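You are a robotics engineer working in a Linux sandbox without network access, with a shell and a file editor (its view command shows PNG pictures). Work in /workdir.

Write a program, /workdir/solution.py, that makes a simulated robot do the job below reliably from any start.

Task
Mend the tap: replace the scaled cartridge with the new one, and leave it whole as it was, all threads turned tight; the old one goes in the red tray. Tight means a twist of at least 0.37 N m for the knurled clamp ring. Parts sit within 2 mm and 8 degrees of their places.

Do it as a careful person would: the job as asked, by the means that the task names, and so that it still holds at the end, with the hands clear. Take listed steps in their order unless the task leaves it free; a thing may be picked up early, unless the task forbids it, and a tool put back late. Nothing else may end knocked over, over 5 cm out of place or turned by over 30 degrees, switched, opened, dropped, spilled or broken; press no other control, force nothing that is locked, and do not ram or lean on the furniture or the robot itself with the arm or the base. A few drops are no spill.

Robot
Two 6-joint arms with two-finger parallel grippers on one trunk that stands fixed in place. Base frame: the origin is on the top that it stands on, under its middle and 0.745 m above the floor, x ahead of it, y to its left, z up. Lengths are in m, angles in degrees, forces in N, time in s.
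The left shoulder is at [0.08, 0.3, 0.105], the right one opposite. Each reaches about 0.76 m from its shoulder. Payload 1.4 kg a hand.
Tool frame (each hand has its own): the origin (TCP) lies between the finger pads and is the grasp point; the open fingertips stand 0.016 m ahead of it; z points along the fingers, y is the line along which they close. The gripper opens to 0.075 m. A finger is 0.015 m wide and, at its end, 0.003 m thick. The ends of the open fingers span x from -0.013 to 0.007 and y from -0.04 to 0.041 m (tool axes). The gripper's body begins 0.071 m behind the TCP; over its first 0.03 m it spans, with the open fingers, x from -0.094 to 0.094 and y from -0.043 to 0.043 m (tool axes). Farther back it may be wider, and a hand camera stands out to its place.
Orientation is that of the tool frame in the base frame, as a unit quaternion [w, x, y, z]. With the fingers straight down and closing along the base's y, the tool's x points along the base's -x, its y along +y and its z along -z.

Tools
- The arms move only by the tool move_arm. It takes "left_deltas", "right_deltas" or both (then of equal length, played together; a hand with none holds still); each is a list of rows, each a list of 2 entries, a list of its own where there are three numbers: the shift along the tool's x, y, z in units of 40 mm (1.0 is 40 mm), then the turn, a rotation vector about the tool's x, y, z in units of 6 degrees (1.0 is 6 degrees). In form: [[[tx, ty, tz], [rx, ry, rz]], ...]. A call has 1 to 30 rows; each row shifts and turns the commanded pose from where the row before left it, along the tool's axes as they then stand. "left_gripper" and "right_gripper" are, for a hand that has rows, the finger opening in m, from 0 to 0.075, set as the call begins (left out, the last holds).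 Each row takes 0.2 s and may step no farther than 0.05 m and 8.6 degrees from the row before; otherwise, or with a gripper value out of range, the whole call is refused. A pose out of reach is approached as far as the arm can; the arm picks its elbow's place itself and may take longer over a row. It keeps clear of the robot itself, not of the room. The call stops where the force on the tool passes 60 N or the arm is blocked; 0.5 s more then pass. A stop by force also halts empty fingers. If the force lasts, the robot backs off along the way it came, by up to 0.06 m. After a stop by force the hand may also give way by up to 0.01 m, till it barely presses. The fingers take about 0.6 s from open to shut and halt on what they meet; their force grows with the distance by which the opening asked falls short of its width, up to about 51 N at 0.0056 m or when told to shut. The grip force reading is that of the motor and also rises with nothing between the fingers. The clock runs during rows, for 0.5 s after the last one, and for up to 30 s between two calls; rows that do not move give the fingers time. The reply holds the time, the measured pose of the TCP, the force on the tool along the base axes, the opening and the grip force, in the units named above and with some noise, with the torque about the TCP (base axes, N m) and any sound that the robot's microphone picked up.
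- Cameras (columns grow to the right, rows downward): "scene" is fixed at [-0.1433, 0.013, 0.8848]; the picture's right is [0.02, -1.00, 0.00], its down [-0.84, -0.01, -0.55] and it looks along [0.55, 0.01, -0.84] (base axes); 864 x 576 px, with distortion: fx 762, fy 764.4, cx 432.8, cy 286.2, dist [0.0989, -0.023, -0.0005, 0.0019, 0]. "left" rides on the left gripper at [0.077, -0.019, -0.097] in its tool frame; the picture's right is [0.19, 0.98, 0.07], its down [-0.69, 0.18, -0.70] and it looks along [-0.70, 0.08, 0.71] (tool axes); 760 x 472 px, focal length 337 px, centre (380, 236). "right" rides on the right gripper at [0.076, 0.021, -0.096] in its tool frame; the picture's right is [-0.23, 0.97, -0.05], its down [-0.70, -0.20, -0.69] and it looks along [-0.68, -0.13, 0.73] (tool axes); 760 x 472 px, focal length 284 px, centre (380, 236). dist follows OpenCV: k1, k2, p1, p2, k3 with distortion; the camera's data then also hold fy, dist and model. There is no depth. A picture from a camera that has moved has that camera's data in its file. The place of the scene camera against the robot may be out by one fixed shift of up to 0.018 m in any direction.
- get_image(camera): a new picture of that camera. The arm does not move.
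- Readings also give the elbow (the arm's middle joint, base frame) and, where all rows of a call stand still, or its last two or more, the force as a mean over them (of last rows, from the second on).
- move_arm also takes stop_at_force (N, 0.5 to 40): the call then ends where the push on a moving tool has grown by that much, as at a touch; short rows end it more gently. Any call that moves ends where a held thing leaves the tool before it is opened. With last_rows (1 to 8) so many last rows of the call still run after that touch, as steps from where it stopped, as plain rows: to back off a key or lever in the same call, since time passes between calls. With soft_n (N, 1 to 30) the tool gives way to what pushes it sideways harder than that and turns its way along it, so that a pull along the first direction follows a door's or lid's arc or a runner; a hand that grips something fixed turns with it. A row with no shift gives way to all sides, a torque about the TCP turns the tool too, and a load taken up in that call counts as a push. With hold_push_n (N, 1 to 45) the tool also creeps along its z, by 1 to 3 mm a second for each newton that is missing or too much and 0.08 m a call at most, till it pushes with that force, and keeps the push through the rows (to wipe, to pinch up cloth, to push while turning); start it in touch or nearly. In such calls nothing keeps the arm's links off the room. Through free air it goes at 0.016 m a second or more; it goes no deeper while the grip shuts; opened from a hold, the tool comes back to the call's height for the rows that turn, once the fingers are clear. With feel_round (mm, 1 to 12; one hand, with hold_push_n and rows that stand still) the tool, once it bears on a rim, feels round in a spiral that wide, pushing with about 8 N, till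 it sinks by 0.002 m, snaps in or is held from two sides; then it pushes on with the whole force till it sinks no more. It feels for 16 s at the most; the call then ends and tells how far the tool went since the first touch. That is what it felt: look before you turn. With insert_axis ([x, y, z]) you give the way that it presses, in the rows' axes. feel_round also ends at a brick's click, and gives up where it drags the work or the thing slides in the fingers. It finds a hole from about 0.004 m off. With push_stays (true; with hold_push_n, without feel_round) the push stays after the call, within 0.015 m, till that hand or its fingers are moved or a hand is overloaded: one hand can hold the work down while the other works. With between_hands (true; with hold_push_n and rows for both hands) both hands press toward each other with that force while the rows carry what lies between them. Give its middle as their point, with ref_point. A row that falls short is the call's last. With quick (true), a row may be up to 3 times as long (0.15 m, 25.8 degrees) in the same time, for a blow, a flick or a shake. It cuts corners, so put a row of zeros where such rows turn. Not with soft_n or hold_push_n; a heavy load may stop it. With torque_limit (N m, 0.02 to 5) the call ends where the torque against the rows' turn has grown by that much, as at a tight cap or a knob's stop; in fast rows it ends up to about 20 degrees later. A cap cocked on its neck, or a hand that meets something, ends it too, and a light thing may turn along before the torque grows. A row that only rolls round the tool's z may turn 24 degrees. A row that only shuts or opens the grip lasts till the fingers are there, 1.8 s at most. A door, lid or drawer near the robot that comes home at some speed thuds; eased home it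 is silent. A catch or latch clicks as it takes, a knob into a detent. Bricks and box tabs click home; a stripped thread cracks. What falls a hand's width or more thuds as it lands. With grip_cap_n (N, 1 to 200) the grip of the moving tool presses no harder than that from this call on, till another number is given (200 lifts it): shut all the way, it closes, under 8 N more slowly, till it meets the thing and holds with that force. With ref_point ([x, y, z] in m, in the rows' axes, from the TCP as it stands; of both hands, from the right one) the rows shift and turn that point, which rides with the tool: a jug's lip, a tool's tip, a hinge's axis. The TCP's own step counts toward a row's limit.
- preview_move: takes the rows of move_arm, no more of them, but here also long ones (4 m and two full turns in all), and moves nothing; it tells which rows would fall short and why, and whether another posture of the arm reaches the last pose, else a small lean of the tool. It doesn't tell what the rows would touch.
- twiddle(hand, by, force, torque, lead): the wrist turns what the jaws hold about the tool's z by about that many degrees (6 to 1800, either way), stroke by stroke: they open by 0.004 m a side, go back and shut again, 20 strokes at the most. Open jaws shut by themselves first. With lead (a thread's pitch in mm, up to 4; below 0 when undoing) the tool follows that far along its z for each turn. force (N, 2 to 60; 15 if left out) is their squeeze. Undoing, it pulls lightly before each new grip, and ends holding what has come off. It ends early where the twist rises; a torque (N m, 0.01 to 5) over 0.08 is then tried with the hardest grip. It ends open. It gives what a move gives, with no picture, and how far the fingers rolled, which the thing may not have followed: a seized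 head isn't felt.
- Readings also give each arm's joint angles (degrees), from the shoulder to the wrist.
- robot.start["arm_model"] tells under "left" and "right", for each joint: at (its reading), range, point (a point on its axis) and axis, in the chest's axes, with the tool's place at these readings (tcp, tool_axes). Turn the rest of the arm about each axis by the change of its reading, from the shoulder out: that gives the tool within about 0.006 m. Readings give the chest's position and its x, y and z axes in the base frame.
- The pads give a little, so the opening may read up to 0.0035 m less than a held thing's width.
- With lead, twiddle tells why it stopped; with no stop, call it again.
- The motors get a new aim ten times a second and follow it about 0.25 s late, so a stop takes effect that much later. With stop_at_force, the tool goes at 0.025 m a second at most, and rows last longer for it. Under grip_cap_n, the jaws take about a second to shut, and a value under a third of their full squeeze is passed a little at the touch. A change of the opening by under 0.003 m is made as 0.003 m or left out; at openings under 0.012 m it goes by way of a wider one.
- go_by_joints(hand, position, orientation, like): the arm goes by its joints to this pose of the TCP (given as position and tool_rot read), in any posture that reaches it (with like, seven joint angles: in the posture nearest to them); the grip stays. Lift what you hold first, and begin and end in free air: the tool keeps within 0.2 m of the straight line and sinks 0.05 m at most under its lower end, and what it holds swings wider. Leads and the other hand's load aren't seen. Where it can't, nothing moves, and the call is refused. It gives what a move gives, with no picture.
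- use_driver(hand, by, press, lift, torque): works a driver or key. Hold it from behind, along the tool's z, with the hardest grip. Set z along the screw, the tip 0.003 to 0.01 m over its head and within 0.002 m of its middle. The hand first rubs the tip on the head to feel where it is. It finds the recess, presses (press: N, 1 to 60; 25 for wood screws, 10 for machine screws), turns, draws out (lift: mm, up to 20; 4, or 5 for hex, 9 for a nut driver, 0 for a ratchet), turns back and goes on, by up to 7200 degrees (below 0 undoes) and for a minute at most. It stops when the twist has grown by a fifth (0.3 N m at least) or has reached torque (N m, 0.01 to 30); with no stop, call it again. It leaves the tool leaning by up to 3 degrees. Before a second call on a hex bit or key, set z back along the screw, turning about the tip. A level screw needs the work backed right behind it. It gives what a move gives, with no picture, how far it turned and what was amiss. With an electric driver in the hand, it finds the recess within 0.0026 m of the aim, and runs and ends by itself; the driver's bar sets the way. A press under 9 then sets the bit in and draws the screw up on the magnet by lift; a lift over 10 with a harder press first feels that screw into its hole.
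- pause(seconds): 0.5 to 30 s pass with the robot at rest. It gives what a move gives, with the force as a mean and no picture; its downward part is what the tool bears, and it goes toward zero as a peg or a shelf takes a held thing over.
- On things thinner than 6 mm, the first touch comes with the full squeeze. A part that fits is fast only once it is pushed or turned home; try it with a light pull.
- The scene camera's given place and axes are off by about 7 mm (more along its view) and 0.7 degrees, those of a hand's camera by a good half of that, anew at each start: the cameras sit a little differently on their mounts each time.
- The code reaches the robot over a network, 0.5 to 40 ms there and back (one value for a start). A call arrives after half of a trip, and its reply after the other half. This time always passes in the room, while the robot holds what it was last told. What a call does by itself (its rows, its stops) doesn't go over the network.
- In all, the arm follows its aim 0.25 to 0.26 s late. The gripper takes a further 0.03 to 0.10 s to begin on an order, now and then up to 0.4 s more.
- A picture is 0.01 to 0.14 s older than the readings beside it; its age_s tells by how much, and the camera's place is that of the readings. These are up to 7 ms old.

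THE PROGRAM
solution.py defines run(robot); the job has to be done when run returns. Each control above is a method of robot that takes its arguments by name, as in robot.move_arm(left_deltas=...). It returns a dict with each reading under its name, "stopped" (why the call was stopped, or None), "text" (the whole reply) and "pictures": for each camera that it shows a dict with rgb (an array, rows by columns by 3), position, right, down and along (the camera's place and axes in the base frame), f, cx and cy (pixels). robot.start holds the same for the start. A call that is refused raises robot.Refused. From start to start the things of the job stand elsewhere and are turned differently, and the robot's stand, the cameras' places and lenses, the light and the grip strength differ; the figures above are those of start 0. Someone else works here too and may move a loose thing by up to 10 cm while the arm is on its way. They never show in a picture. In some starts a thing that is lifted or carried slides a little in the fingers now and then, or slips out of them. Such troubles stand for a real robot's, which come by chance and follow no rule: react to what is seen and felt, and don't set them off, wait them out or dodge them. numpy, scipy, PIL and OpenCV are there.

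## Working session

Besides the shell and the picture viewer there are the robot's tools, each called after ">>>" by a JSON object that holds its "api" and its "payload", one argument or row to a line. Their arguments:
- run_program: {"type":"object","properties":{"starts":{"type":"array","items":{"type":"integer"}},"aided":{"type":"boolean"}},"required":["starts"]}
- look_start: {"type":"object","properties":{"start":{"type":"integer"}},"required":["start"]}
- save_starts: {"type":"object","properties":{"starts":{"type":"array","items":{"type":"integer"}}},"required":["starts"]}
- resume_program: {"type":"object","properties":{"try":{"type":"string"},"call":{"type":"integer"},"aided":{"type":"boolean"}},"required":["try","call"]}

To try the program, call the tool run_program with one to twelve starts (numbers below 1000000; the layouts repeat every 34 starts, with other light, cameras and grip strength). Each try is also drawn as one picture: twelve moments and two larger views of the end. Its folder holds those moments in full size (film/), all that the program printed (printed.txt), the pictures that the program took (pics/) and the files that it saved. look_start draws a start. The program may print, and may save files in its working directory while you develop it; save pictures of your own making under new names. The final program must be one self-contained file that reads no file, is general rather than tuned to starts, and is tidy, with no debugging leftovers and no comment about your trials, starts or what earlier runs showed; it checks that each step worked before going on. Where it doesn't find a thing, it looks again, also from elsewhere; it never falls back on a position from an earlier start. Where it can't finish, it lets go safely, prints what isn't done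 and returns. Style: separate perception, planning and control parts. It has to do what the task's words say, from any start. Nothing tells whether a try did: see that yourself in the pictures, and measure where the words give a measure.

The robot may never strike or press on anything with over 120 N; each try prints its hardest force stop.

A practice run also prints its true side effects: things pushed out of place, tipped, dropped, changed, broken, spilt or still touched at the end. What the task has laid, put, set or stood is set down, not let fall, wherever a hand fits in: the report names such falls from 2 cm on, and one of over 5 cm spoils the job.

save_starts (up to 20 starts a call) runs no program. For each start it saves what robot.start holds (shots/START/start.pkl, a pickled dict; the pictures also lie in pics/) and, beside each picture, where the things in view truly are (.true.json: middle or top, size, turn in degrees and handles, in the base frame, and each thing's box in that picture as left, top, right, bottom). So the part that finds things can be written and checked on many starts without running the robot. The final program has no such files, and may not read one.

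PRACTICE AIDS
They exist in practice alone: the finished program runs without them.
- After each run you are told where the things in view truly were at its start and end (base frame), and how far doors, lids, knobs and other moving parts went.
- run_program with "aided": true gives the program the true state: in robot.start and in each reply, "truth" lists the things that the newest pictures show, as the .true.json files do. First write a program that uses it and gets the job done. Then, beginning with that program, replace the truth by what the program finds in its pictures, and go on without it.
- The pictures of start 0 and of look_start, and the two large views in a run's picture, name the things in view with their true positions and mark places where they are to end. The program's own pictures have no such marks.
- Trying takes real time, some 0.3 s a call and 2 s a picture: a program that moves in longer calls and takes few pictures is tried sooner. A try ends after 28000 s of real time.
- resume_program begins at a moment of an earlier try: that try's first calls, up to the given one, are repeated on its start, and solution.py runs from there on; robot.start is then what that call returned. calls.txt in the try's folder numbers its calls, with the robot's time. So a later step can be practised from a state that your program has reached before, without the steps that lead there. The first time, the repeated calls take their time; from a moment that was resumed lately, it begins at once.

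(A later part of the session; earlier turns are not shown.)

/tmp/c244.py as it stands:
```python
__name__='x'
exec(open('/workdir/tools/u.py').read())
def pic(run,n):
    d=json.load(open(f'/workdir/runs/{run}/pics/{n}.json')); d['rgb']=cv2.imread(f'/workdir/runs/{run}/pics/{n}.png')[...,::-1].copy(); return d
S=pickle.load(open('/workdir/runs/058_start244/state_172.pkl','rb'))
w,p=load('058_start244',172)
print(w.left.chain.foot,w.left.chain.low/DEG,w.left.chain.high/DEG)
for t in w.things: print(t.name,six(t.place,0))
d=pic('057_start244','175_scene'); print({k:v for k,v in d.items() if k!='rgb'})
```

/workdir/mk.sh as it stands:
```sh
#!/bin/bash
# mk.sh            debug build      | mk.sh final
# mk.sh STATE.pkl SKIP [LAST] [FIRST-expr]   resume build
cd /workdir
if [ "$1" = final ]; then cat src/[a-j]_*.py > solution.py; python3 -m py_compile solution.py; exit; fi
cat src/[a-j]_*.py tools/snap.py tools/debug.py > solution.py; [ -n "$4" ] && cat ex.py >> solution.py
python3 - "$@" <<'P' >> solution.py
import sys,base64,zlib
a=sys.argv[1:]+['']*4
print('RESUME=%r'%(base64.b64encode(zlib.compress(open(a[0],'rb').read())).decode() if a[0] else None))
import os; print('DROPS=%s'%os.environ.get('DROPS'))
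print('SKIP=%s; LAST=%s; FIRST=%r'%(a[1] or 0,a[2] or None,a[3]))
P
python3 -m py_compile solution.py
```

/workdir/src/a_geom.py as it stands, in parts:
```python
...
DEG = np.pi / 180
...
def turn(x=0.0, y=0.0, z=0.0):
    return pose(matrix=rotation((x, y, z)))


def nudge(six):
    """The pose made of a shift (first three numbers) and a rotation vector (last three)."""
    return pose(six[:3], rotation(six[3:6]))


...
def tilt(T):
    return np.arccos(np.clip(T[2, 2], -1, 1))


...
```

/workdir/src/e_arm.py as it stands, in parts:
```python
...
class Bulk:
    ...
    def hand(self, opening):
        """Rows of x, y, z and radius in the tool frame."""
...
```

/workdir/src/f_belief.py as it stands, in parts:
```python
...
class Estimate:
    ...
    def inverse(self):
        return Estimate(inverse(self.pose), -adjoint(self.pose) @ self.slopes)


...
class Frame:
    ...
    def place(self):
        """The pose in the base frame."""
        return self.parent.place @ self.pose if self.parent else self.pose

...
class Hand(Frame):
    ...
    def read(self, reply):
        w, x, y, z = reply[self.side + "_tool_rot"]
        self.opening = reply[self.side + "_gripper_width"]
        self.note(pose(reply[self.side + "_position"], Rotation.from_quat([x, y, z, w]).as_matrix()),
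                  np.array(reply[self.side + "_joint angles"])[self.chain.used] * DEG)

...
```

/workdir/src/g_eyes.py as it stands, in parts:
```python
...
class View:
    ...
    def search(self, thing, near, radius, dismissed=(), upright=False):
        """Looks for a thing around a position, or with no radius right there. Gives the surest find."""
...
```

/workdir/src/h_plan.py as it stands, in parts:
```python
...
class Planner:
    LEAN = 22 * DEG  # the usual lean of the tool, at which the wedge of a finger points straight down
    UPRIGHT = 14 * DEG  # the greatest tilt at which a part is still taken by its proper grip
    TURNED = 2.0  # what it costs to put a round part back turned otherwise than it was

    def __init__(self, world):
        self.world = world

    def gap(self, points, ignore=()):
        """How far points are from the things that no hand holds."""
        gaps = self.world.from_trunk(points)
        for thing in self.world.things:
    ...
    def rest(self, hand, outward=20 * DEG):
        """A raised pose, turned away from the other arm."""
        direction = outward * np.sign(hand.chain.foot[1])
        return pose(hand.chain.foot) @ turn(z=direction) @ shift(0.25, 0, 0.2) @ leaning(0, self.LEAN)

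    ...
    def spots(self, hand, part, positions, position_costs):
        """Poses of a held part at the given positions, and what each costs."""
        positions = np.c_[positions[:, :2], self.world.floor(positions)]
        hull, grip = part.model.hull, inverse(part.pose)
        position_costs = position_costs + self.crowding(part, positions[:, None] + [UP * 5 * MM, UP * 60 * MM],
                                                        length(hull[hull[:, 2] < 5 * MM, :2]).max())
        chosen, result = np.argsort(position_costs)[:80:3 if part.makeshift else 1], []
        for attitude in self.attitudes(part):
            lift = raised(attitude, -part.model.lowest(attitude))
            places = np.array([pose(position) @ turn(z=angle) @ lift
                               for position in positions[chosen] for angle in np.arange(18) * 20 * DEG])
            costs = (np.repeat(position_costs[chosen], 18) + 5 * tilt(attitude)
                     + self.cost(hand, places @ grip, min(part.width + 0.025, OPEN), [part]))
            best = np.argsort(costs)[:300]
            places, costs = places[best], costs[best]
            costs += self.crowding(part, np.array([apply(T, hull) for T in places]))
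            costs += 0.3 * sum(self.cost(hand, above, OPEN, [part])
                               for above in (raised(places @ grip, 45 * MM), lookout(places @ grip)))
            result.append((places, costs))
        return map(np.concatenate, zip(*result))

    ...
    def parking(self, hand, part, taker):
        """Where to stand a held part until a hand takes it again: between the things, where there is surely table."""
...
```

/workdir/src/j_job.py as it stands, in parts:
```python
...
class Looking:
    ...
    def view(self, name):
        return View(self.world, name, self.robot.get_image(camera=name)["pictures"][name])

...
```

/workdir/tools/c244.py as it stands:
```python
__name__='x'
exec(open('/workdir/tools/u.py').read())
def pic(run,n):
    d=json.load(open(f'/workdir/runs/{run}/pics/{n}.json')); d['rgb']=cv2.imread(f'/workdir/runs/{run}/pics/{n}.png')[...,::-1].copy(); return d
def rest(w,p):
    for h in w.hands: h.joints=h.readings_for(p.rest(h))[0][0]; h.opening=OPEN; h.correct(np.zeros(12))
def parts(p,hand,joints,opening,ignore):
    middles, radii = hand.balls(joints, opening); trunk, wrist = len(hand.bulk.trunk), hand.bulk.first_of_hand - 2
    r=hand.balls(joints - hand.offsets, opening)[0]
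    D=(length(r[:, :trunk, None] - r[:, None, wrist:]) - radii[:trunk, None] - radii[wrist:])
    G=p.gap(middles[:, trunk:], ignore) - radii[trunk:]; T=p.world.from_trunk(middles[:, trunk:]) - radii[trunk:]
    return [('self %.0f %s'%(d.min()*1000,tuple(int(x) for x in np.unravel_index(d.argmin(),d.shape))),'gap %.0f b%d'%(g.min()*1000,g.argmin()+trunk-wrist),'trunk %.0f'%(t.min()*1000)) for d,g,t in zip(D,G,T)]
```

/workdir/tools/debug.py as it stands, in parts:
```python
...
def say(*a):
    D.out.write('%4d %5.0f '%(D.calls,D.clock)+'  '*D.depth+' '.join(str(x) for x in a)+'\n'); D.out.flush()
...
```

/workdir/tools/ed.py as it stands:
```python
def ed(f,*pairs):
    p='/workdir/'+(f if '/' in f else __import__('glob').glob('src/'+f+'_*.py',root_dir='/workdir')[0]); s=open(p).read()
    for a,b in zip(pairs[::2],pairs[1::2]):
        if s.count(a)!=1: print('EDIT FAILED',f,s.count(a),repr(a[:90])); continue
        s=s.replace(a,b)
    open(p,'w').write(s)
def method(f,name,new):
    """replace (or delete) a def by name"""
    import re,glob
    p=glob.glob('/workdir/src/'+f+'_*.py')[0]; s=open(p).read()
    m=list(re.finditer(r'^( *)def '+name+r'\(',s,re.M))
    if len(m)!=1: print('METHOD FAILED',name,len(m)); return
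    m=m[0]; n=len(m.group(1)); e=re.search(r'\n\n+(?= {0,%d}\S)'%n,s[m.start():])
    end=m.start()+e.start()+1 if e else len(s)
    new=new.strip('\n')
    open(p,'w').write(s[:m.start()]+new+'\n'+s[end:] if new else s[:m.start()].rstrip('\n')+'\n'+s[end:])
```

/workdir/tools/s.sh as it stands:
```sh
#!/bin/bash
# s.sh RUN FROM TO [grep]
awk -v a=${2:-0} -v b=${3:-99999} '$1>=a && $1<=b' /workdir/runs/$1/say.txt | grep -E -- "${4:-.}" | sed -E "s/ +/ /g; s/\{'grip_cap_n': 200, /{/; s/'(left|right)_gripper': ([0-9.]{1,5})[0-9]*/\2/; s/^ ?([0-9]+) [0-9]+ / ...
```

>>> {"api": "run_program", "payload": {
  "starts": [35,72,73,74,75,76,77,78,79,80],
  "aided": true
}}

```text
start 35: the program ran to its end; ended at 737 s after 470 calls; force stops 0; side effects: none; picture: runs/065_start35/film.png
truly, at the start (base frame, m): spare basin mixer middle [0.229, 0.077, 0.053], turned -103.0 degrees; new cartridge middle [0.17, 0.27, 0.031], turned 84.0 degrees; dome cover middle [0.26, 0.07, 0.113], turned -103.0 degrees; mixer lever middle [0.228, 0.078, 0.15], turned -103.0 degrees; lever plug middle [0.26, 0.07, 0.16], turned -103.0 degrees; red tray top [0.276, -0.106, -0.003], turned -90.0 degrees; mixer leaflet middle [0.527, 0.263, 0.125], turned -92.0 degrees; grey spares tray middle [0.267, 0.294, -0.001], turned -94.0 degrees; orange t-shirt middle [0.524, -0.137, 0.015], its own corners (two of the hem, then the upper outer ends) [[0.573, -0.112, -0.004], [0.52, -0.143, -0.006], [0.489, -0.077, -0.006], [0.572, -0.25, -0.006]], the middle of its top edge [0.48, -0.174, -0.005], 22% lying open; red tray middle [0.276, -0.106, 0.007], turned -90.0 degrees
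truly, at the end (base frame, m): spare basin mixer middle [0.229, 0.078, 0.053], turned -102.0 degrees; dome cover middle [0.26, 0.071, 0.113], turned -95.0 degrees; mixer lever middle [0.227, 0.078, 0.15], turned -102.0 degrees; lever plug middle [0.26, 0.071, 0.16], turned -102.0 degrees; scaled cartridge middle [0.253, -0.071, 0.018], turned -155.0 degrees; red tray top [0.275, -0.106, -0.003], turned -90.0 degrees; grey spares tray middle [0.267, 0.294, -0.001], turned -94.0 degrees; mixer leaflet middle [0.527, 0.263, 0.125], turned -92.0 degrees; red tray middle [0.275, -0.106, 0.007], turned -90.0 degrees; orange t-shirt middle [0.524, -0.137, 0.015], its own corners (two of the hem, then the upper outer ends) [[0.573, -0.112, -0.004], [0.52, -0.143, -0.006], [0.489, -0.077, -0.006], [0.572, -0.25, -0.006]], the middle of its top edge [0.48, -0.174, -0.005], 22% lying open
Trouble: the dome slipped out of the fingers
Trouble: the clamp ring slipped out of the fingers
Trouble: the old cartridge slipped out of the fingers
Trouble: the clamp ring slipped out of the fingers
The tap is mended.

start 72: the program ran to its end; ended at 687 s after 436 calls; force stops 0; side effects: none; picture: runs/065_start72/film.png
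truly, at the start (base frame, m): spare basin mixer middle [0.257, 0.004, 0.056], turned -133.0 degrees; dome cover middle [0.28, -0.018, 0.117], turned -133.0 degrees; mixer lever middle [0.256, 0.005, 0.153], turned -133.0 degrees; lever plug middle [0.28, -0.018, 0.163], turned -133.0 degrees; red tray top [0.17, -0.161, 0.0], turned -142.0 degrees; orange t-shirt middle [0.307, -0.302, 0.018], its own corners (two of the hem, then the upper outer ends) [[0.36, -0.319, -0.001], [0.3, -0.304, -0.002], [0.324, -0.235, -0.003], [0.262, -0.417, -0.002]], the middle of its top edge [0.25, -0.298, -0.002], 22% lying open; grey spares tray middle [0.412, 0.184, 0.002], turned -110.0 degrees; red tray middle [0.17, -0.161, 0.01], turned -142.0 degrees; mixer leaflet middle [0.551, -0.08, 0.129], turned -134.0 degrees
truly, at the end (base frame, m): spare basin mixer middle [0.257, 0.006, 0.056], turned -132.0 degrees; dome cover middle [0.281, -0.016, 0.117], turned 118.0 degrees; mixer lever middle [0.256, 0.006, 0.153], turned -131.0 degrees; lever plug middle [0.281, -0.016, 0.163], turned -131.0 degrees; scaled cartridge middle [0.178, -0.152, 0.034], turned -161.0 degrees; red tray top [0.17, -0.161, 0.0], turned -142.0 degrees; orange t-shirt middle [0.307, -0.302, 0.018], its own corners (two of the hem, then the upper outer ends) [[0.36, -0.319, -0.001], [0.3, -0.304, -0.002], [0.324, -0.235, -0.003], [0.262, -0.417, -0.002]], the middle of its top edge [0.25, -0.298, -0.002], 22% lying open; grey spares tray middle [0.412, 0.184, 0.002], turned -110.0 degrees; red tray middle [0.17, -0.161, 0.01], turned -142.0 degrees; mixer leaflet middle [0.551, -0.08, 0.129], turned -134.0 degrees
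Trouble: the dome slipped out of the fingers
Trouble: test drop
Trouble: the dome slipped out of the fingers
The tap is mended.

start 73: the program ran to its end; ended at 636 s after 422 calls; force stops 0; side effects: none; picture: runs/065_start73/film.png
truly, at the start (base frame, m): spare basin mixer middle [0.219, 0.19, 0.054], turned -95.0 degrees; dome cover middle [0.251, 0.187, 0.115], turned -95.0 degrees; mixer lever middle [0.218, 0.19, 0.151], turned -95.0 degrees; lever plug middle [0.251, 0.187, 0.161], turned -95.0 degrees; red tray top [0.315, -0.016, -0.002], turned -78.0 degrees; mixer leaflet middle [0.526, 0.36, 0.127], turned -89.0 degrees; grey spares tray middle [0.27, 0.4, 0.0], turned -85.0 degrees; red tray middle [0.315, -0.016, 0.008], turned -78.0 degrees; orange t-shirt middle [0.543, 0.004, 0.016], its own corners (two of the hem, then the upper outer ends) [[0.591, 0.031, -0.003], [0.54, -0.002, -0.004], [0.506, 0.063, -0.005], [0.596, -0.107, -0.004]], the middle of its top edge [0.501, -0.034, -0.004], 22% lying open
truly, at the end (base frame, m): spare basin mixer middle [0.219, 0.19, 0.054], turned -95.0 degrees; dome cover middle [0.251, 0.187, 0.115], turned -103.0 degrees; mixer lever middle [0.218, 0.191, 0.151], turned -96.0 degrees; lever plug middle [0.251, 0.187, 0.161], turned -96.0 degrees; scaled cartridge middle [0.316, -0.013, 0.032], turned -144.0 degrees; red tray top [0.315, -0.016, -0.002], turned -78.0 degrees; grey spares tray middle [0.27, 0.4, 0.0], turned -85.0 degrees; mixer leaflet middle [0.526, 0.36, 0.127], turned -89.0 degrees; red tray middle [0.315, -0.016, 0.008], turned -78.0 degrees
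Trouble: the dome slipped out of the fingers
The tap is mended.

start 74: the program ran to its end; ended at 653 s after 445 calls; force stops 0; side effects: none; picture: runs/065_start74/film.png
truly, at the start (base frame, m): spare basin mixer middle [0.179, 0.116, 0.057], turned -76.0 degrees; new cartridge middle [0.247, 0.303, 0.035], turned 134.0 degrees; dome cover middle [0.21, 0.124, 0.117], turned -76.0 degrees; mixer lever middle [0.178, 0.116, 0.154], turned -76.0 degrees; lever plug middle [0.21, 0.124, 0.163], turned -76.0 degrees; red tray top [0.296, -0.058, 0.001], turned -101.0 degrees; grey spares tray middle [0.31, 0.339, 0.003], turned -88.0 degrees; mixer leaflet middle [0.556, 0.257, 0.129], turned -94.0 degrees; orange t-shirt middle [0.522, -0.073, 0.018], its own corners (two of the hem, then the upper outer ends) [[0.573, -0.051, 0.0], [0.518, -0.079, -0.002], [0.491, -0.011, -0.002], [0.563, -0.189, -0.002]], the middle of its top edge [0.476, -0.107, -0.002], 22% lying open; red tray middle [0.296, -0.058, 0.011], turned -101.0 degrees
truly, at the end (base frame, m): spare basin mixer middle [0.177, 0.114, 0.057], turned -71.0 degrees; dome cover middle [0.207, 0.125, 0.117], turned -71.0 degrees; mixer lever middle [0.176, 0.114, 0.154], turned -70.0 degrees; lever plug middle [0.207, 0.125, 0.163], turned -70.0 degrees; scaled cartridge middle [0.293, -0.067, 0.035], turned -61.0 degrees; red tray top [0.296, -0.058, 0.001], turned -101.0 degrees; grey spares tray middle [0.31, 0.339, 0.003], turned -88.0 degrees; mixer leaflet middle [0.556, 0.257, 0.129], turned -94.0 degrees; red tray middle [0.296, -0.058, 0.011], turned -101.0 degrees; orange t-shirt middle [0.522, -0.073, 0.018], its own corners (two of the hem, then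 the upper outer ends) [[0.573, -0.051, 0.0], [0.518, -0.079, -0.002], [0.491, -0.011, -0.002], [0.563, -0.189, -0.002]], the middle of its top edge [0.476, -0.107, -0.002], 22% lying open
Trouble: the clamp ring slipped out of the fingers
The tap is mended.

start 75: the program ran to its end; ended at 623 s after 422 calls; force stops 0; side effects: none; picture: runs/065_start75/film.png
truly, at the start (base frame, m): spare basin mixer middle [0.332, 0.11, 0.051], turned -99.0 degrees; new cartridge middle [0.264, 0.315, 0.029], turned 122.0 degrees; dome cover middle [0.364, 0.105, 0.112], turned -99.0 degrees; mixer lever middle [0.331, 0.11, 0.148], turned -99.0 degrees; lever plug middle [0.364, 0.105, 0.158], turned -99.0 degrees; red tray top [0.388, -0.069, -0.005], turned -76.0 degrees; grey spares tray middle [0.351, 0.36, -0.003], turned -92.0 degrees; mixer leaflet middle [0.608, 0.337, 0.124], turned -93.0 degrees; red tray middle [0.388, -0.069, 0.005], turned -76.0 degrees; orange t-shirt middle [0.579, -0.089, 0.013], its own corners (two of the hem, then the upper outer ends) [[0.631, -0.069, -0.006], [0.575, -0.095, -0.007], [0.551, -0.025, -0.008], [0.615, -0.207, -0.007]], the middle of its top edge [0.531, -0.121, -0.007], 22% lying open
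truly, at the end (base frame, m): spare basin mixer middle [0.335, 0.111, 0.051], turned -101.0 degrees; dome cover middle [0.367, 0.104, 0.112], turned -100.0 degrees; mixer lever middle [0.334, 0.111, 0.148], turned -101.0 degrees; lever plug middle [0.367, 0.104, 0.158], turned -101.0 degrees; scaled cartridge middle [0.368, -0.088, 0.029], turned -140.0 degrees; red tray top [0.388, -0.069, -0.005], turned -76.0 degrees; grey spares tray middle [0.351, 0.36, -0.003], turned -92.0 degrees; mixer leaflet middle [0.608, 0.337, 0.124], turned -93.0 degrees; red tray middle [0.388, -0.069, 0.005], turned -76.0 degrees
Trouble: the old cartridge slipped out of the fingers
The tap is mended.

start 76: the program ran to its end; ended at 703 s after 483 calls; force stops 0; side effects: none; picture: runs/065_start76/film.png
truly, at the start (base frame, m): spare basin mixer middle [0.371, 0.102, 0.052], turned -68.0 degrees; new cartridge middle [0.234, 0.296, 0.03], turned -72.0 degrees; dome cover middle [0.4, 0.114, 0.113], turned -68.0 degrees; mixer lever middle [0.369, 0.101, 0.149], turned -68.0 degrees; lever plug middle [0.4, 0.114, 0.159], turned -68.0 degrees; red tray top [0.37, -0.106, -0.004], turned -138.0 degrees; grey spares tray middle [0.329, 0.328, -0.002], turned -90.0 degrees; mixer leaflet middle [0.593, 0.217, 0.125], turned -85.0 degrees; red tray middle [0.37, -0.106, 0.006], turned -138.0 degrees; orange t-shirt middle [0.599, -0.097, 0.014], its own corners (two of the hem, then the upper outer ends) [[0.647, -0.07, -0.005], [0.595, -0.103, -0.006], [0.561, -0.038, -0.007], [0.652, -0.208, -0.006]], the middle of its top edge [0.556, -0.136, -0.006], 22% lying open
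truly, at the end (base frame, m): spare basin mixer middle [0.371, 0.101, 0.052], turned -66.0 degrees; dome cover middle [0.4, 0.114, 0.113], turned -38.0 degrees; mixer lever middle [0.37, 0.1, 0.149], turned -65.0 degrees; lever plug middle [0.4, 0.114, 0.159], turned -65.0 degrees; scaled cartridge middle [0.367, -0.106, 0.03], turned -58.0 degrees; red tray top [0.37, -0.106, -0.004], turned -138.0 degrees; grey spares tray middle [0.33, 0.328, -0.002], turned -91.0 degrees; red tray middle [0.37, -0.106, 0.006], turned -138.0 degrees; mixer leaflet middle [0.593, 0.217, 0.125], turned -85.0 degrees; orange t-shirt middle [0.599, -0.097, 0.014], its own corners (two of the hem, then the upper outer ends) [[0.647, -0.07, -0.005], [0.595, -0.103, -0.006], [0.561, -0.038, -0.007], [0.652, -0.208, -0.006]], the middle of its top edge [0.556, -0.136, -0.006], 22% lying open
Trouble: the dome slipped out of the fingers
Trouble: the clamp ring slipped out of the fingers
Trouble: test drop
The tap is mended.

start 77: the program ran to its end; ended at 2412 s after 1362 calls; force stops 0; side effects: none; picture: runs/065_start77/film.png
truly, at the start (base frame, m): spare basin mixer middle [0.287, 0.059, 0.059], turned -88.0 degrees; new cartridge middle [0.224, 0.291, 0.037], turned 72.0 degrees; dome cover middle [0.319, 0.06, 0.119], turned -88.0 degrees; mixer lever middle [0.286, 0.059, 0.156], turned -88.0 degrees; lever plug middle [0.319, 0.06, 0.165], turned -88.0 degrees; red tray top [0.272, -0.092, 0.003], turned -104.0 degrees; grey spares tray middle [0.308, 0.311, 0.005], turned -102.0 degrees; mixer leaflet middle [0.542, 0.193, 0.131], turned -98.0 degrees; orange t-shirt middle [0.489, -0.15, 0.02], its own corners (two of the hem, then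 the upper outer ends) [[0.541, -0.133, 0.002], [0.484, -0.156, 0.0], [0.463, -0.085, 0.0], [0.519, -0.27, 0.0]], the middle of its top edge [0.44, -0.18, 0.0], 22% lying open; red tray middle [0.272, -0.092, 0.013], turned -104.0 degrees
truly, at the end (base frame, m): spare basin mixer middle [0.287, 0.059, 0.059], turned -84.0 degrees; dome cover middle [0.319, 0.063, 0.119], turned -83.0 degrees; mixer lever middle [0.286, 0.06, 0.156], turned -85.0 degrees; lever plug middle [0.319, 0.063, 0.165], turned -85.0 degrees; scaled cartridge middle [0.257, -0.092, 0.037], turned -63.0 degrees; red tray top [0.274, -0.084, 0.003], turned -106.0 degrees; grey spares tray middle [0.308, 0.315, 0.005], turned -100.0 degrees; mixer leaflet middle [0.542, 0.193, 0.131], turned -98.0 degrees; orange t-shirt middle [0.489, -0.15, 0.02], its own corners (two of the hem, then the upper outer ends) [[0.541, -0.133, 0.002], [0.484, -0.156, 0.0], [0.463, -0.085, 0.0], [0.519, -0.27, 0.0]], the middle of its top edge [0.44, -0.18, 0.0], 22% lying open; red tray middle [0.274, -0.084, 0.013], turned -106.0 degrees
Trouble: the new cartridge is not where it was
Trouble: the clamp ring slipped out of the fingers
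Trouble: the clamp ring slipped out of the fingers
Trouble: the clamp ring slipped out of the fingers
Trouble: the clamp ring cannot be held so that it fits
Trouble: the clamp ring cannot be held so that it fits
Trouble: the clamp ring cannot be held so that it fits
Trouble: the clamp ring cannot be held so that it fits
Trouble: the clamp ring cannot be held so that it fits
Trouble: a pose was out of reach
The tap is mended.

start 78: the program ran to its end; ended at 575 s after 401 calls; force stops 0; side effects: none; picture: runs/065_start78/film.png
truly, at the start (base frame, m): spare basin mixer middle [0.236, 0.049, 0.051], turned -91.0 degrees; new cartridge middle [0.251, 0.216, 0.029], turned -26.0 degrees; dome cover middle [0.268, 0.048, 0.112], turned -91.0 degrees; mixer lever middle [0.235, 0.049, 0.148], turned -91.0 degrees; lever plug middle [0.268, 0.048, 0.158], turned -91.0 degrees; red tray top [0.321, -0.14, -0.005], turned -76.0 degrees; mixer leaflet middle [0.557, 0.28, 0.124], turned -90.0 degrees; grey spares tray middle [0.301, 0.268, -0.003], turned -86.0 degrees; red tray middle [0.321, -0.14, 0.005], turned -76.0 degrees; orange t-shirt middle [0.558, -0.159, 0.013], its own corners (two of the hem, then the upper outer ends) [[0.608, -0.135, -0.006], [0.554, -0.165, -0.007], [0.525, -0.097, -0.008], [0.604, -0.273, -0.007]], the middle of its top edge [0.513, -0.194, -0.007], 22% lying open
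truly, at the end (base frame, m): spare basin mixer middle [0.237, 0.051, 0.051], turned -91.0 degrees; dome cover middle [0.269, 0.05, 0.112], turned -92.0 degrees; mixer lever middle [0.236, 0.051, 0.148], turned -92.0 degrees; lever plug middle [0.269, 0.05, 0.158], turned -92.0 degrees; scaled cartridge middle [0.311, -0.153, 0.029], turned -60.0 degrees; red tray top [0.321, -0.14, -0.005], turned -76.0 degrees; grey spares tray middle [0.301, 0.268, -0.003], turned -86.0 degrees; mixer leaflet middle [0.557, 0.28, 0.124], turned -90.0 degrees; red tray middle [0.321, -0.14, 0.005], turned -76.0 degrees; orange t-shirt middle [0.558, -0.159, 0.013], its own corners (two of the hem, then the upper outer ends) [[0.608, -0.135, -0.006], [0.554, -0.165, -0.007], [0.525, -0.097, -0.008], [0.604, -0.273, -0.007]], the middle of its top edge [0.513, -0.194, -0.007], 22% lying open
The tap is mended.

start 79: the program ran to its end; ended at 629 s after 390 calls; force stops 0; side effects: none; picture: runs/065_start79/film.png
truly, at the start (base frame, m): spare basin mixer middle [0.19, 0.005, 0.055], turned -95.0 degrees; new cartridge middle [0.219, 0.167, 0.033], turned -89.0 degrees; dome cover middle [0.222, 0.002, 0.116], turned -95.0 degrees; mixer lever middle [0.188, 0.005, 0.152], turned -95.0 degrees; lever plug middle [0.222, 0.002, 0.162], turned -95.0 degrees; mixer leaflet middle [0.533, 0.196, 0.128], turned -86.0 degrees; grey spares tray middle [0.284, 0.206, 0.001], turned -90.0 degrees; red tray middle [0.301, -0.161, 0.009], turned -65.0 degrees; orange t-shirt middle [0.524, -0.168, 0.017], its own corners (two of the hem, then the upper outer ends) [[0.573, -0.143, -0.002], [0.52, -0.174, -0.003], [0.488, -0.108, -0.004], [0.572,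 -0.281, -0.003]], the middle of its top edge [0.48, -0.205, -0.003], 22% lying open
truly, at the end (base frame, m): spare basin mixer middle [0.19, 0.005, 0.055], turned -95.0 degrees; dome cover middle [0.222, 0.002, 0.116], turned -92.0 degrees; mixer lever middle [0.188, 0.005, 0.152], turned -94.0 degrees; lever plug middle [0.222, 0.002, 0.162], turned -94.0 degrees; scaled cartridge middle [0.314, -0.143, 0.033], turned -40.0 degrees; red tray top [0.301, -0.161, -0.001], turned -65.0 degrees; grey spares tray middle [0.284, 0.206, 0.001], turned -90.0 degrees; red tray middle [0.301, -0.161, 0.009], turned -65.0 degrees; mixer leaflet middle [0.533, 0.196, 0.128], turned -86.0 degrees; orange t-shirt middle [0.524, -0.168, 0.017], its own corners (two of the hem, then the upper outer ends) [[0.573, -0.143, -0.002], [0.52, -0.174, -0.003], [0.488, -0.108, -0.004], [0.572, -0.281, -0.003]], the middle of its top edge [0.48, -0.205, -0.003], 22% lying open
Trouble: the lever slipped out of the fingers
Trouble: the lever slipped out of the fingers
The tap is mended.

start 80: the program ran to its end; ended at 818 s after 529 calls; force stops 0; side effects: none; picture: runs/065_start80/film.png
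truly, at the start (base frame, m): spare basin mixer middle [0.276, 0.122, 0.058], turned -62.0 degrees; dome cover middle [0.305, 0.137, 0.119], turned -62.0 degrees; mixer lever middle [0.275, 0.122, 0.155], turned -62.0 degrees; lever plug middle [0.305, 0.137, 0.165], turned -62.0 degrees; red tray top [0.344, -0.085, 0.002], turned -88.0 degrees; grey spares tray middle [0.359, 0.335, 0.004], turned -101.0 degrees; mixer leaflet middle [0.597, 0.242, 0.131], turned -96.0 degrees; red tray middle [0.344, -0.085, 0.012], turned -88.0 degrees; orange t-shirt middle [0.566, -0.106, 0.02], its own corners (two of the hem, then the upper outer ends) [[0.618, -0.088, 0.001], [0.561, -0.111, 0.0], [0.54, -0.041, -0.001], [0.598, -0.224, 0.0]], the middle of its top edge [0.517, -0.136, 0.0], 22% lying open
truly, at the end (base frame, m): spare basin mixer middle [0.277, 0.124, 0.058], turned -62.0 degrees; dome cover middle [0.305, 0.139, 0.119], turned 60.0 degrees; mixer lever middle [0.276, 0.123, 0.155], turned -62.0 degrees; lever plug middle [0.305, 0.139, 0.165], turned -62.0 degrees; scaled cartridge middle [0.339, -0.083, 0.036], turned -59.0 degrees; red tray top [0.344, -0.085, 0.002], turned -88.0 degrees; grey spares tray middle [0.359, 0.335, 0.004], turned -101.0 degrees; red tray middle [0.344, -0.085, 0.012], turned -88.0 degrees; mixer leaflet middle [0.597, 0.242, 0.131], turned -96.0 degrees; orange t-shirt middle [0.566, -0.106, 0.02], its own corners (two of the hem, then the upper outer ends) [[0.618, -0.088, 0.001], [0.561, -0.111, 0.0], [0.54, -0.041, -0.001], [0.598, -0.224, 0.0]], the middle of its top edge [0.517, -0.136, 0.0], 22% lying open
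Trouble: the dome slipped out of the fingers
Trouble: the dome slipped out of the fingers
The tap is mended.
```

```bash
cd /workdir; grep -E "TEST DROP|left the tool" runs/065_start35/say.txt | cut -c1-60; grep -nE "TROUBLE|TEST DROP|REFUSED|tight" runs/065_start77/say.txt | sed -E 's/ +/ /g' | cut -c1-150;  W=120 tools/s.sh 065_start77 300 520 'search left clamp|>grasp|>set_down|>shove|clamp ring.*held' | head -60
```

```text
  60    82         !! TEST DROP dome ['park', 'set_down']
 121   206         !! TEST DROP clamp ring ['set_down', 'tra
 168   278       !! TEST DROP old cartridge ['set_down', 'tr
 278   446         . move r 1  [272.2 32.9 34.6] w0.0 g38 F 
270: 148 229 !! TROUBLE Missing the new cartridge is not where it was
410: 208 310 !! TEST DROP clamp ring ['line_up', 'travel']
415: 212 314 !! TROUBLE Dropped the clamp ring slipped out of the fingers
485: 237 365 !! TEST DROP clamp ring ['line_up', 'travel']
490: 241 369 !! TROUBLE Dropped the clamp ring slipped out of the fingers
679: 310 508 !! TEST DROP clamp ring ['set_down', 'travel']
684: 314 511 !! TROUBLE Dropped the clamp ring slipped out of the fingers
1103: 479 824 !! TROUBLE Trouble the clamp ring cannot be held so that it fits
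1491: 641 1134 !! TROUBLE Trouble the clamp ring cannot be held so that it fits
1889: 812 1444 !! TROUBLE Trouble the clamp ring cannot be held so that it fits
2292: 981 1764 !! TROUBLE Trouble the clamp ring cannot be held so that it fits
2672:1143 2060 !! TROUBLE Trouble the clamp ring cannot be held so that it fits
2748:1174 2120 !! TROUBLE Stopped a pose was out of reach
301 >grasp left clamp ring grip_anyhow
309 >set_down left clamp ring _
318 search left clamp ring 0.55 [146 94 -7 17 -41 -152]
320 search left clamp ring 0.55 [144 102 15 -180 -0 1]
322 search left clamp ring 0.55 [144 100 15 -180 -0 0]
323 >grasp left clamp ring grip_anyhow
331 >set_down left clamp ring _
333 see l clamp ring 0.50/0.50 n221 d[-0.1 0.2 0.4 -0.6 -0.2 -0.0] held[6.1 0 5.4 -174.1 0 -45.6]
341 search left clamp ring 0.57 [145 -14 16 -180 0 2]
343 search left clamp ring 0.55 [145 -14 15 180 0 -0]
345 >grasp right clamp ring grip_anyhow
353 >set_down right clamp ring _
355 see r clamp ring 0.50/0.50 n210 d[0 -0.4 -1.5 0.4 0 0.0] held[-5.0 0 6.3 -168.1 0 64.3]
364 search left clamp ring 0.51 [107 26 16 180 -0 -1]
366 search left clamp ring 0.55 [107 28 17 180 0 -1]
368 >grasp left clamp ring grip_anyhow
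376 >set_down left clamp ring _
378 see l clamp ring 0.48/0.48 n207 d[0.2 0 -0.6 -0.1 -0.1 -0.1] held[-3.4 0.1 3.8 171.2 0 -55.5]
386 search left clamp ring 0.58 [172 123 17 -180 -0 1]
388 search left clamp ring 0.60 [171 122 17 -180 0 1]
390 >grasp left clamp ring grip_anyhow
398 >set_down left clamp ring _
400 see l clamp ring 0.59/0.59 n194 d[0.0 -0.1 -0.5 0 0.7 -0.1] held[-3.8 0.1 6.2 168.4 -0.1 -63.2]
408 search left clamp ring 0.60 [135 28 17 180 0 -1]
410 search left clamp ring 0.55 [136 28 14 -180 -0 1]
412 >grasp right clamp ring grip_anyhow
420 >set_down right clamp ring _
422 see r clamp ring 0.52/0.52 n206 d[0.1 -0.3 -1.3 0.3 0.1 0.1] held[-5.5 -0.1 9.7 -168.1 -0.1 64.0]
431 search left clamp ring 0.51 [107 40 17 180 -0 -1]
433 search left clamp ring 0.54 [109 39 17 180 0 -2]
435 >grasp right clamp ring grip_anyhow
443 >set_down right clamp ring _
445 see r clamp ring 0.46/0.47 n208 d[0.2 0.1 -1.5 0.7 -0.1 0.1] held[-3.7 -0.1 4.6 -168.0 -0.2 63.8]
454 search left clamp ring 0.57 [138 52 17 180 0 -2]
456 search left clamp ring 0.59 [137 52 21 -180 0 2]
458 >grasp left clamp ring grip_anyhow
466 >set_down left clamp ring _
468 see l clamp ring 0.58/0.58 n196 d[0.7 0.8 0.1 -0.3 0.5 -0.0] held[-2.9 0 2.8 167.9 -0.1 -64.3]
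476 search left clamp ring 0.60 [135 27 19 180 -0 -1]
478 search left clamp ring 0.54 [138 29 17 180 0 -1]
479 !! TROUBLE Trouble the clamp ring cannot be held so that it fits
480 >grasp right clamp ring grip_anyhow
488 >set_down right clamp ring _
490 see r clamp ring 0.51/0.51 n210 d[0.1 0.3 -1.0 0.1 0 0.0] held[-3.1 0 4.8 167.9 0 -64.7]
499 search left clamp ring 0.50 [105 25 -1 0 0 0]
501 search left clamp ring 0.52 [109 25 16 180 -0 -2]
503 search left clamp ring 0.55 [108 27 17 -180 0 1]
505 >grasp left clamp ring grip_anyhow
513 >set_down left clamp ring _
515 see l clamp ring 0.52/0.52 n201 d[0.0 0.2 -0.5 -0.8 -0.2 -0.1] held[-5.0 0.1 4.9 168.4 -0.1 -63.4]
```

```bash
cd /workdir && export OMP_NUM_THREADS=1 OPENBLAS_NUM_THREADS=1; cat > /tmp/a.py <<'E'
exec(open('/workdir/tools/c244.py').read())
import re
for d in sorted(glob.glob('/workdir/runs/0[2-6]*')):
    if not os.path.exists(d+'/say.txt') or not os.path.exists(d+'/looks.pkl'): continue
    L=open(d+'/say.txt').read().split('\n'); out=[]; r=None
    any_=None
    for i,l in enumerate(L):
        m=re.search(r'>grasp (\w+) (clamp ring|dome|lever|\w+ cartridge) (\w+)',l)
        if m: any_=m[2] if m[3]=='grip_anyhow' else None; g=i
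        if any_ and '>set_down' in l:
            see=[x for x in L[g:i] if 'see ' in x]; held=[x for x in L[i:i+8] if 'see ' in x]
            after=[x for x in L[i:i+70] if 'search ' in x and any_ in x][:2]
            if see and held:
                try:
                    r=r or Run(os.path.basename(d))
                    part=[t for t in r.w.things if t.name==any_][0]
                    r.view(int(see[-1].split()[0])); t0=tilt(part.place)/DEG
                    r.view(int(held[0].split()[0])); t1=tilt(part.place)/DEG; tl=np.degrees(np.arccos(-part.parent.place[2,2]))
                    t2=[round(tilt(nudge(np.array(re.search(r'\[(.*)\]',x)[1].split(),float)*DEG))/DEG) for x in after]
                    out.append('%s %.0f>%.0f(%.0f)>%s'%(any_[:3],t0,t1,tl,t2[-1] if t2 else '?'))
                except Exception as e: pass
            any_=None
    if out: print(d[-12:],' | '.join(out[:7]+out[7:][-3:]))
E
python3 /tmp/a.py
```

```text
/028_start24 dom 38>10(14)>0
s/029_start2 cla 19>0(29)>0
/029_start33 lev 90>32(57)>0
s/029_start4 cla 179>105(33)>180 | cla 180>98(45)>90
s/029_start9 new 88>20(28)>0
/031_start43 dom 179>104(46)>167 | dom 168>98(40)>178 | dom 179>97(41)>90 | dom 90>20(39)>0
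/031_start44 dom 37>10(31)>0
/031_start45 old 23>1(18)>0
/031_start46 cla 20>10(5)>0 | old 89>20(28)>0
/032_start45 lev 89>32(58)>0
/033_start44 new 89>21(50)>0
/034_start42 old 89>20(51)>0
035_start129 lev 90>31(59)>0
038_start103 lev 89>91(23)>90 | lev 90>31(59)>0
039_start108 cla 23>1(35)>0
039_start119 new 19>2(22)>0
/046_start49 dom 36>10(38)>0 | lev 139>91(26)>90 | lev 90>42(50)>0
/046_start50 dom 39>1(42)>0
/046_start52 dom 39>20(34)>0
/046_start53 cla 17>0(26)>0
/046_start55 old 93>125(41)>91
/053_start52 dom 179>97(41)>89 | dom 90>21(27)>0
054_start237 lev 92>31(48)>?
/055_start56 old 89>11(48)>0 | lev 88>31(57)>0
/055_start57 dom 40>10(32)>0 | lev 0>0(9)>0
/055_start60 lev 91>40(55)>0
/055_start61 dom 179>126(12)>179
/055_start62 lev 0>1(38)>0
/055_start63 new 80>20(16)>0
060_start244 new 88>90(0)>89 | new 89>21(27)>0
063_start237 lev 90>32(63)>0
/064_start67 old 89>20(27)>0
/064_start68 new 88>95(18)>88 | new 88>22(26)>0 | dom 179>105(33)>179 | dom 179>104(46)>179 | dom 179>105(33)>179 | dom 179>104(45)>179 | dom 179>105(33)>90 | dom 90>20(34)>0
/064_start69 dom 37>10(38)>0
/064_start70 cla 179>105(33)>180 | cla 180>105(45)>172 | cla 171>98(46)>91 | cla 91>21(39)>0
/064_start71 cla 17>1(11)>0
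/065_start72 dom 41>0(23)>0
/065_start76 dom 38>10(38)>0
/065_start77 cla 179>126(12)>179 | cla 179>105(33)>179 | cla 179>112(38)>180 | cla 179>105(33)>179 | cla 180>111(32)>179 | cla 179>126(13)>179 | cla 179>105(33)>179 | cla 180>112(26)>179 | cla 179>105(39)>90 | cla 90>41(19)>0
/065_start80 dom 179>97(41)>90 | dom 90>20(28)>0 | dom 38>0(30)>0
```

```bash
cd /workdir && export OMP_NUM_THREADS=1 OPENBLAS_NUM_THREADS=1; cat > /tmp/a.py <<'E'
exec(open('/workdir/tools/c244.py').read())
import re
for name,pn,n in (('065_start77','clamp ring',7),('064_start68','dome',4),('064_start70','clamp ring',3)):
    r=Run(name); L=open(f'/workdir/runs/{name}/say.txt').read().split('\n'); k=0
    for i,l in enumerate(L):
        if '>set_down' in l and pn in l:
            held=[x for x in L[i:i+8] if 'see ' in x]
            if not held: continue
            r.view(int(held[0].split()[0])); w=r.w; part=[t for t in w.things if t.name==pn][0]
            if not part.makeshift or tilt(part.place)<95*DEG: continue
            p=Planner(w); hand=part.parent; got=[]
            sp=p.spots
            def spots(*a):
                pl,c=sp(*a); got.append((pl,c.copy())); return pl,c
            p.spots=spots; t=time.time(); T=p.parking(hand,part,w.left); pl,c=got[0]; tl=np.array([round(tilt(x)/DEG) for x in pl])
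            print(name[-2:],held[0].split()[0],hand.side,'grip z',inverse(part.pose)[2,:3],'->',round(tilt(T)/DEG),T[:2,3],{int(a):round(float(c[tl==a].min()),1) for a in sorted(set(tl)) if a>60},'%.1fs'%(time.time()-t))
            k+=1
            if k>=n: break
E
python3 /tmp/a.py
```

```text
(no output)
```

```bash
cd /workdir && export OMP_NUM_THREADS=1 OPENBLAS_NUM_THREADS=1; cat tools/snap.py | head -20 | cut -c1-260; sed -i 's/if not part.makeshift or tilt(part.place)<95\*DEG: continue/if tilt(part.place)<95*DEG or part.parent not in w.hands: continue\n            part.makeshift=part.model.width/' /tmp/a.py; python3 /tmp/a.py
```

```text
# ---------------- development only: state snapshots ----------------
def snapshot(world):
    F=world.filter.frames
    return dict(cov=world.filter.covariance.copy(),frames=[dict(pose=f.pose.copy(),parent=F.index(f.parent) if f.parent else None,
        **{k:(np.copy(getattr(f,k)) if isinstance(getattr(f,k),np.ndarray) else getattr(f,k)) for k in ('seated','errors','joints','opening') if hasattr(f,k)}) for f in F])
def restore(world,s):
    F=world.filter.frames; n=len(s['cov']); world.filter.covariance[:n,:n]=s['cov']
    for f,d in zip(F,s['frames']):
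        for k,v in d.items(): setattr(f,k,(F[v] if v is not None else None) if k=='parent' else (np.copy(v) if isinstance(v,np.ndarray) else v))
TRUE_NAMES={'tap':'spare basin mixer','grey tray':'grey spares tray','red tray':'red tray','old cartridge':'scaled cartridge','new cartridge':'new cartridge','clamp ring':'clamp ring','dome':'dome cover','lever':'mixer lever','leaflet':'mixer leaflet'}
TRUE_OFFS={'spare basin mixer':32,'new cartridge':1.7,'scaled cartridge':1.7,'mixer lever':33.4,'mixer leaflet':-22.5}
def true_place(tr,name):
    for t in tr or []:
        if TRUE_NAMES.get(name,name) in t['name'] and 'foot_top_z' in t:
            return shift(*t['centre'][:2],t['foot_top_z'][0])@turn(z=t['yaw']*DEG)@shift(y=TRUE_OFFS.get(t['name'],0)*MM)
def f1(v,n=1): return '['+' '.join('%.*f'%(n,x) for x in np.ravel(v))+']'
def six(T,n=1):
    s=as_six(T); return f1(np.r_[s[:3]*1000,s[3:]/DEG],n)
77 266 left grip z [0.68 0.   0.74] -> 125 [0.13 0.02] {90: 15.9, 97: 13.7, 104: 13.1, 111: 13.6, 118: 14.0, 125: 12.7} 2.8s
77 288 right grip z [ 0.67 -0.    0.74] -> 104 [0.13 0.01] {90: 20.4, 97: 18.1, 104: 14.1, 111: 14.6, 118: 14.8, 125: 13.7} 2.9s
77 333 left grip z [-0.5   0.    0.87] -> 111 [0.14 0.02] {90: inf, 97: 14.5, 104: 12.9, 111: 12.4, 118: 12.7, 125: 13.1} 2.9s
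77 355 right grip z [0.67 0.   0.74] -> 104 [0.13 0.01] {90: inf, 97: 16.1, 104: 14.3, 111: 14.7, 118: 14.9, 125: 14.0} 2.9s
77 378 left grip z [0.59 0.   0.81] -> 111 [0.19 0.14] {90: inf, 97: 14.5, 104: 13.8, 111: 13.5, 118: 13.9, 125: 13.4} 2.7s
77 400 left grip z [0.67 0.   0.75] -> 125 [0.14 0.02] {90: 17.1, 97: 13.8, 104: 13.2, 111: 13.7, 118: 14.3, 125: 12.6} 2.7s
77 422 right grip z [0.67 0.   0.74] -> 104 [0.13 0.01] {90: 19.2, 97: 17.6, 104: 14.0, 111: 14.5, 118: 14.6, 125: 13.8} 2.7s
68 599 left grip z [0.67 0.   0.74] -> 104 [0.38 0.28] {90: 11.7, 97: 9.8, 104: 9.9, 111: 10.3, 118: 11.0, 125: 11.4} 2.9s
68 620 left grip z [-0.5   0.    0.87] -> 104 [0.38 0.28] {90: inf, 97: 11.0, 104: 9.4, 111: 10.0, 118: 10.6, 125: 11.2} 3.5s
68 644 left grip z [ 0.67 -0.    0.74] -> 104 [0.38 0.28] {90: inf, 97: 10.2, 104: 10.0, 111: 10.4, 118: 11.0, 125: 11.4} 3.0s
68 665 left grip z [-0.5   0.    0.86] -> 104 [0.38 0.28] {90: inf, 97: 11.1, 104: 9.4, 111: 10.0, 118: 10.6, 125: 11.2} 3.6s
70 246 left grip z [ 0.67 -0.    0.74] -> 104 [0.3  0.33] {90: 13.5, 97: 11.3, 104: 10.6, 111: 11.2, 118: 11.7, 125: 12.2} 2.6s
70 267 left grip z [-0.5  -0.    0.86] -> 104 [0.3  0.33] {90: inf, 97: 12.8, 104: 10.7, 111: 11.2, 118: 11.8, 125: 12.3} 2.8s
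70 288 left grip z [-0.59 -0.    0.81] -> 97 [0.3  0.33] {90: inf, 97: 10.3, 104: 10.5, 111: 11.1, 118: 11.7, 125: 12.3} 2.8s
```

```bash
cd /workdir && export OMP_NUM_THREADS=1 OPENBLAS_NUM_THREADS=1; cat > /tmp/e.py <<'E'
exec(open('tools/ed.py').read())
ed('h','''            costs = (np.repeat(position_costs[chosen], 18) + 5 * tilt(attitude)
''','''            costs = (np.repeat(position_costs[chosen], 18) + 5 * tilt(attitude)
                     + 40 * max(tilt(attitude) - self.TOPPLING, 0)
''',
'''    TURNED = 2.0''','''    TOPPLING = 97 * DEG  # the tilt beyond which a round part that is put on its side falls on its head
    TURNED = 2.0''')
E
python3 /tmp/e.py; grep -n "WEDGE\b" src/*.py | cut -c1-170 | head -3; sed -n 1,94p src/d_models.py | grep -n "FINGERTIP\|leaning\|OPEN" ; grep -n "def leaning" -A6 src/*.py;  W=160 tools/s.sh 065_start77 1165 1175 | grep -v "see . \(tap\|grey\|red\)"
```

```text
src/d_models.py:11:WEDGE = np.array([np.sin(22 * DEG), 0, np.cos(22 * DEG)])  # the way that the wedge of a finger points
src/h_plan.py:272:            costs = self.cost(hand, pose(part.middle) @ turns, 0.0, [part], 10 * MM) + 4 * turns[:, 2, :3] @ WEDGE
src/h_plan.py:275:                chosen, costs = handy, cost + (4 + 20 * in_hole) * (1 + handy[:, 2, :3] @ WEDGE)
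10:FINGERTIP = shift(1.6 * MM, 0, 14 * MM)
12:OPEN = 75 * MM
src/a_geom.py:125:def leaning(direction, lean):
src/a_geom.py-126-    """The tool's orientation with the fingers leaning from straight down toward a direction."""
src/a_geom.py-127-    return turn(z=direction) @ turn(y=np.pi - lean)
1165 see l clamp ring 0.63/0.63 n274 d[0.2 -0.2 -0.2 0.1 0.1 0.0] err[1 10 31 -0]
1165 >pick_up clamp ring _ choose_grip
1165 >taker_of clamp ring _
1165 >rest right
1165 >rest right
1165 >rest right left
1166 l 20 {0.075} [300.0 382.4 197.8] w75.0 g0 F [1 -1 -1] Tz0.00 
1166 >rest right
1166 >grasp left clamp ring grip_anyhow
1167 l 19 {0.075} [141.6 113.5 72.1] w75.0 g0 F [2 1 0] Tz0.05 
1168 see l clamp ring 0.54/0.54 n211 d[-1.2 0 4.2 -0.4 -0.1 -0.0] err[1 10 31 -0]
1169 l 1 {0.074} [141.7 113.5 72.2] w75.0 g0 F [1 -1 1] Tz-0.02 
1170 l 3 [142.5 109.4 44.2] w75.0 g0 F [-0 0 1] Tz0.00 
1171 see l clamp ring 0.52/0.54 n211 d[0.5 0 1.1 -0.2 0.1 0.1] err[1 10 31 0]
1172 l 2 [142.6 109.6 30.6] w75.0 g0 F [1 -0 1] Tz0.01 
1173 . go_b l 0 [142.5 109.4 30.7] w75.0 g0 F [0 -0 -0] Tz0.04 
1174 . go_b r 0 [295.5 -378.9 197.9] w75.0 g0 F [0 0 0] Tz0.00 
1174 !! TROUBLE Stopped a pose was out of reach
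1174 >recover _
1174 >get_clear
1175 l 4 [144.8 110.5 62.4] w75.0 g0 F [0 -1 -1] Tz0.03 
1175 >rest right left
```

```bash
cd /workdir && export OMP_NUM_THREADS=1 OPENBLAS_NUM_THREADS=1; cat > /tmp/e.py <<'E'
exec(open('tools/ed.py').read())
ed('d','''WEDGE = np.array([np.sin(22 * DEG), 0, np.cos(22 * DEG)])  # the way that the wedge of a finger points
''','''LEAN = 22 * DEG  # the usual lean of the tool, at which the wedge of a finger points straight down
WEDGE = turn(y=LEAN)[:3, 2]
''')
ed('h','''    LEAN = 22 * DEG  # the usual lean of the tool, at which the wedge of a finger points straight down
''','')
E
python3 /tmp/e.py; sed -i 's/self\.LEAN/LEAN/g' src/h_plan.py; grep -n "\.LEAN" src/*.py tools/*.py; python3 -c "
exec(open('/workdir/tools/c244.py').read()); print(WEDGE)"; cp -r src bak/src_ctx13c && DROPS="(0.03,3,('lever','dome','clamp','old','new'))" ./mk.sh
```

```text
[0.37 0.   0.93]
```

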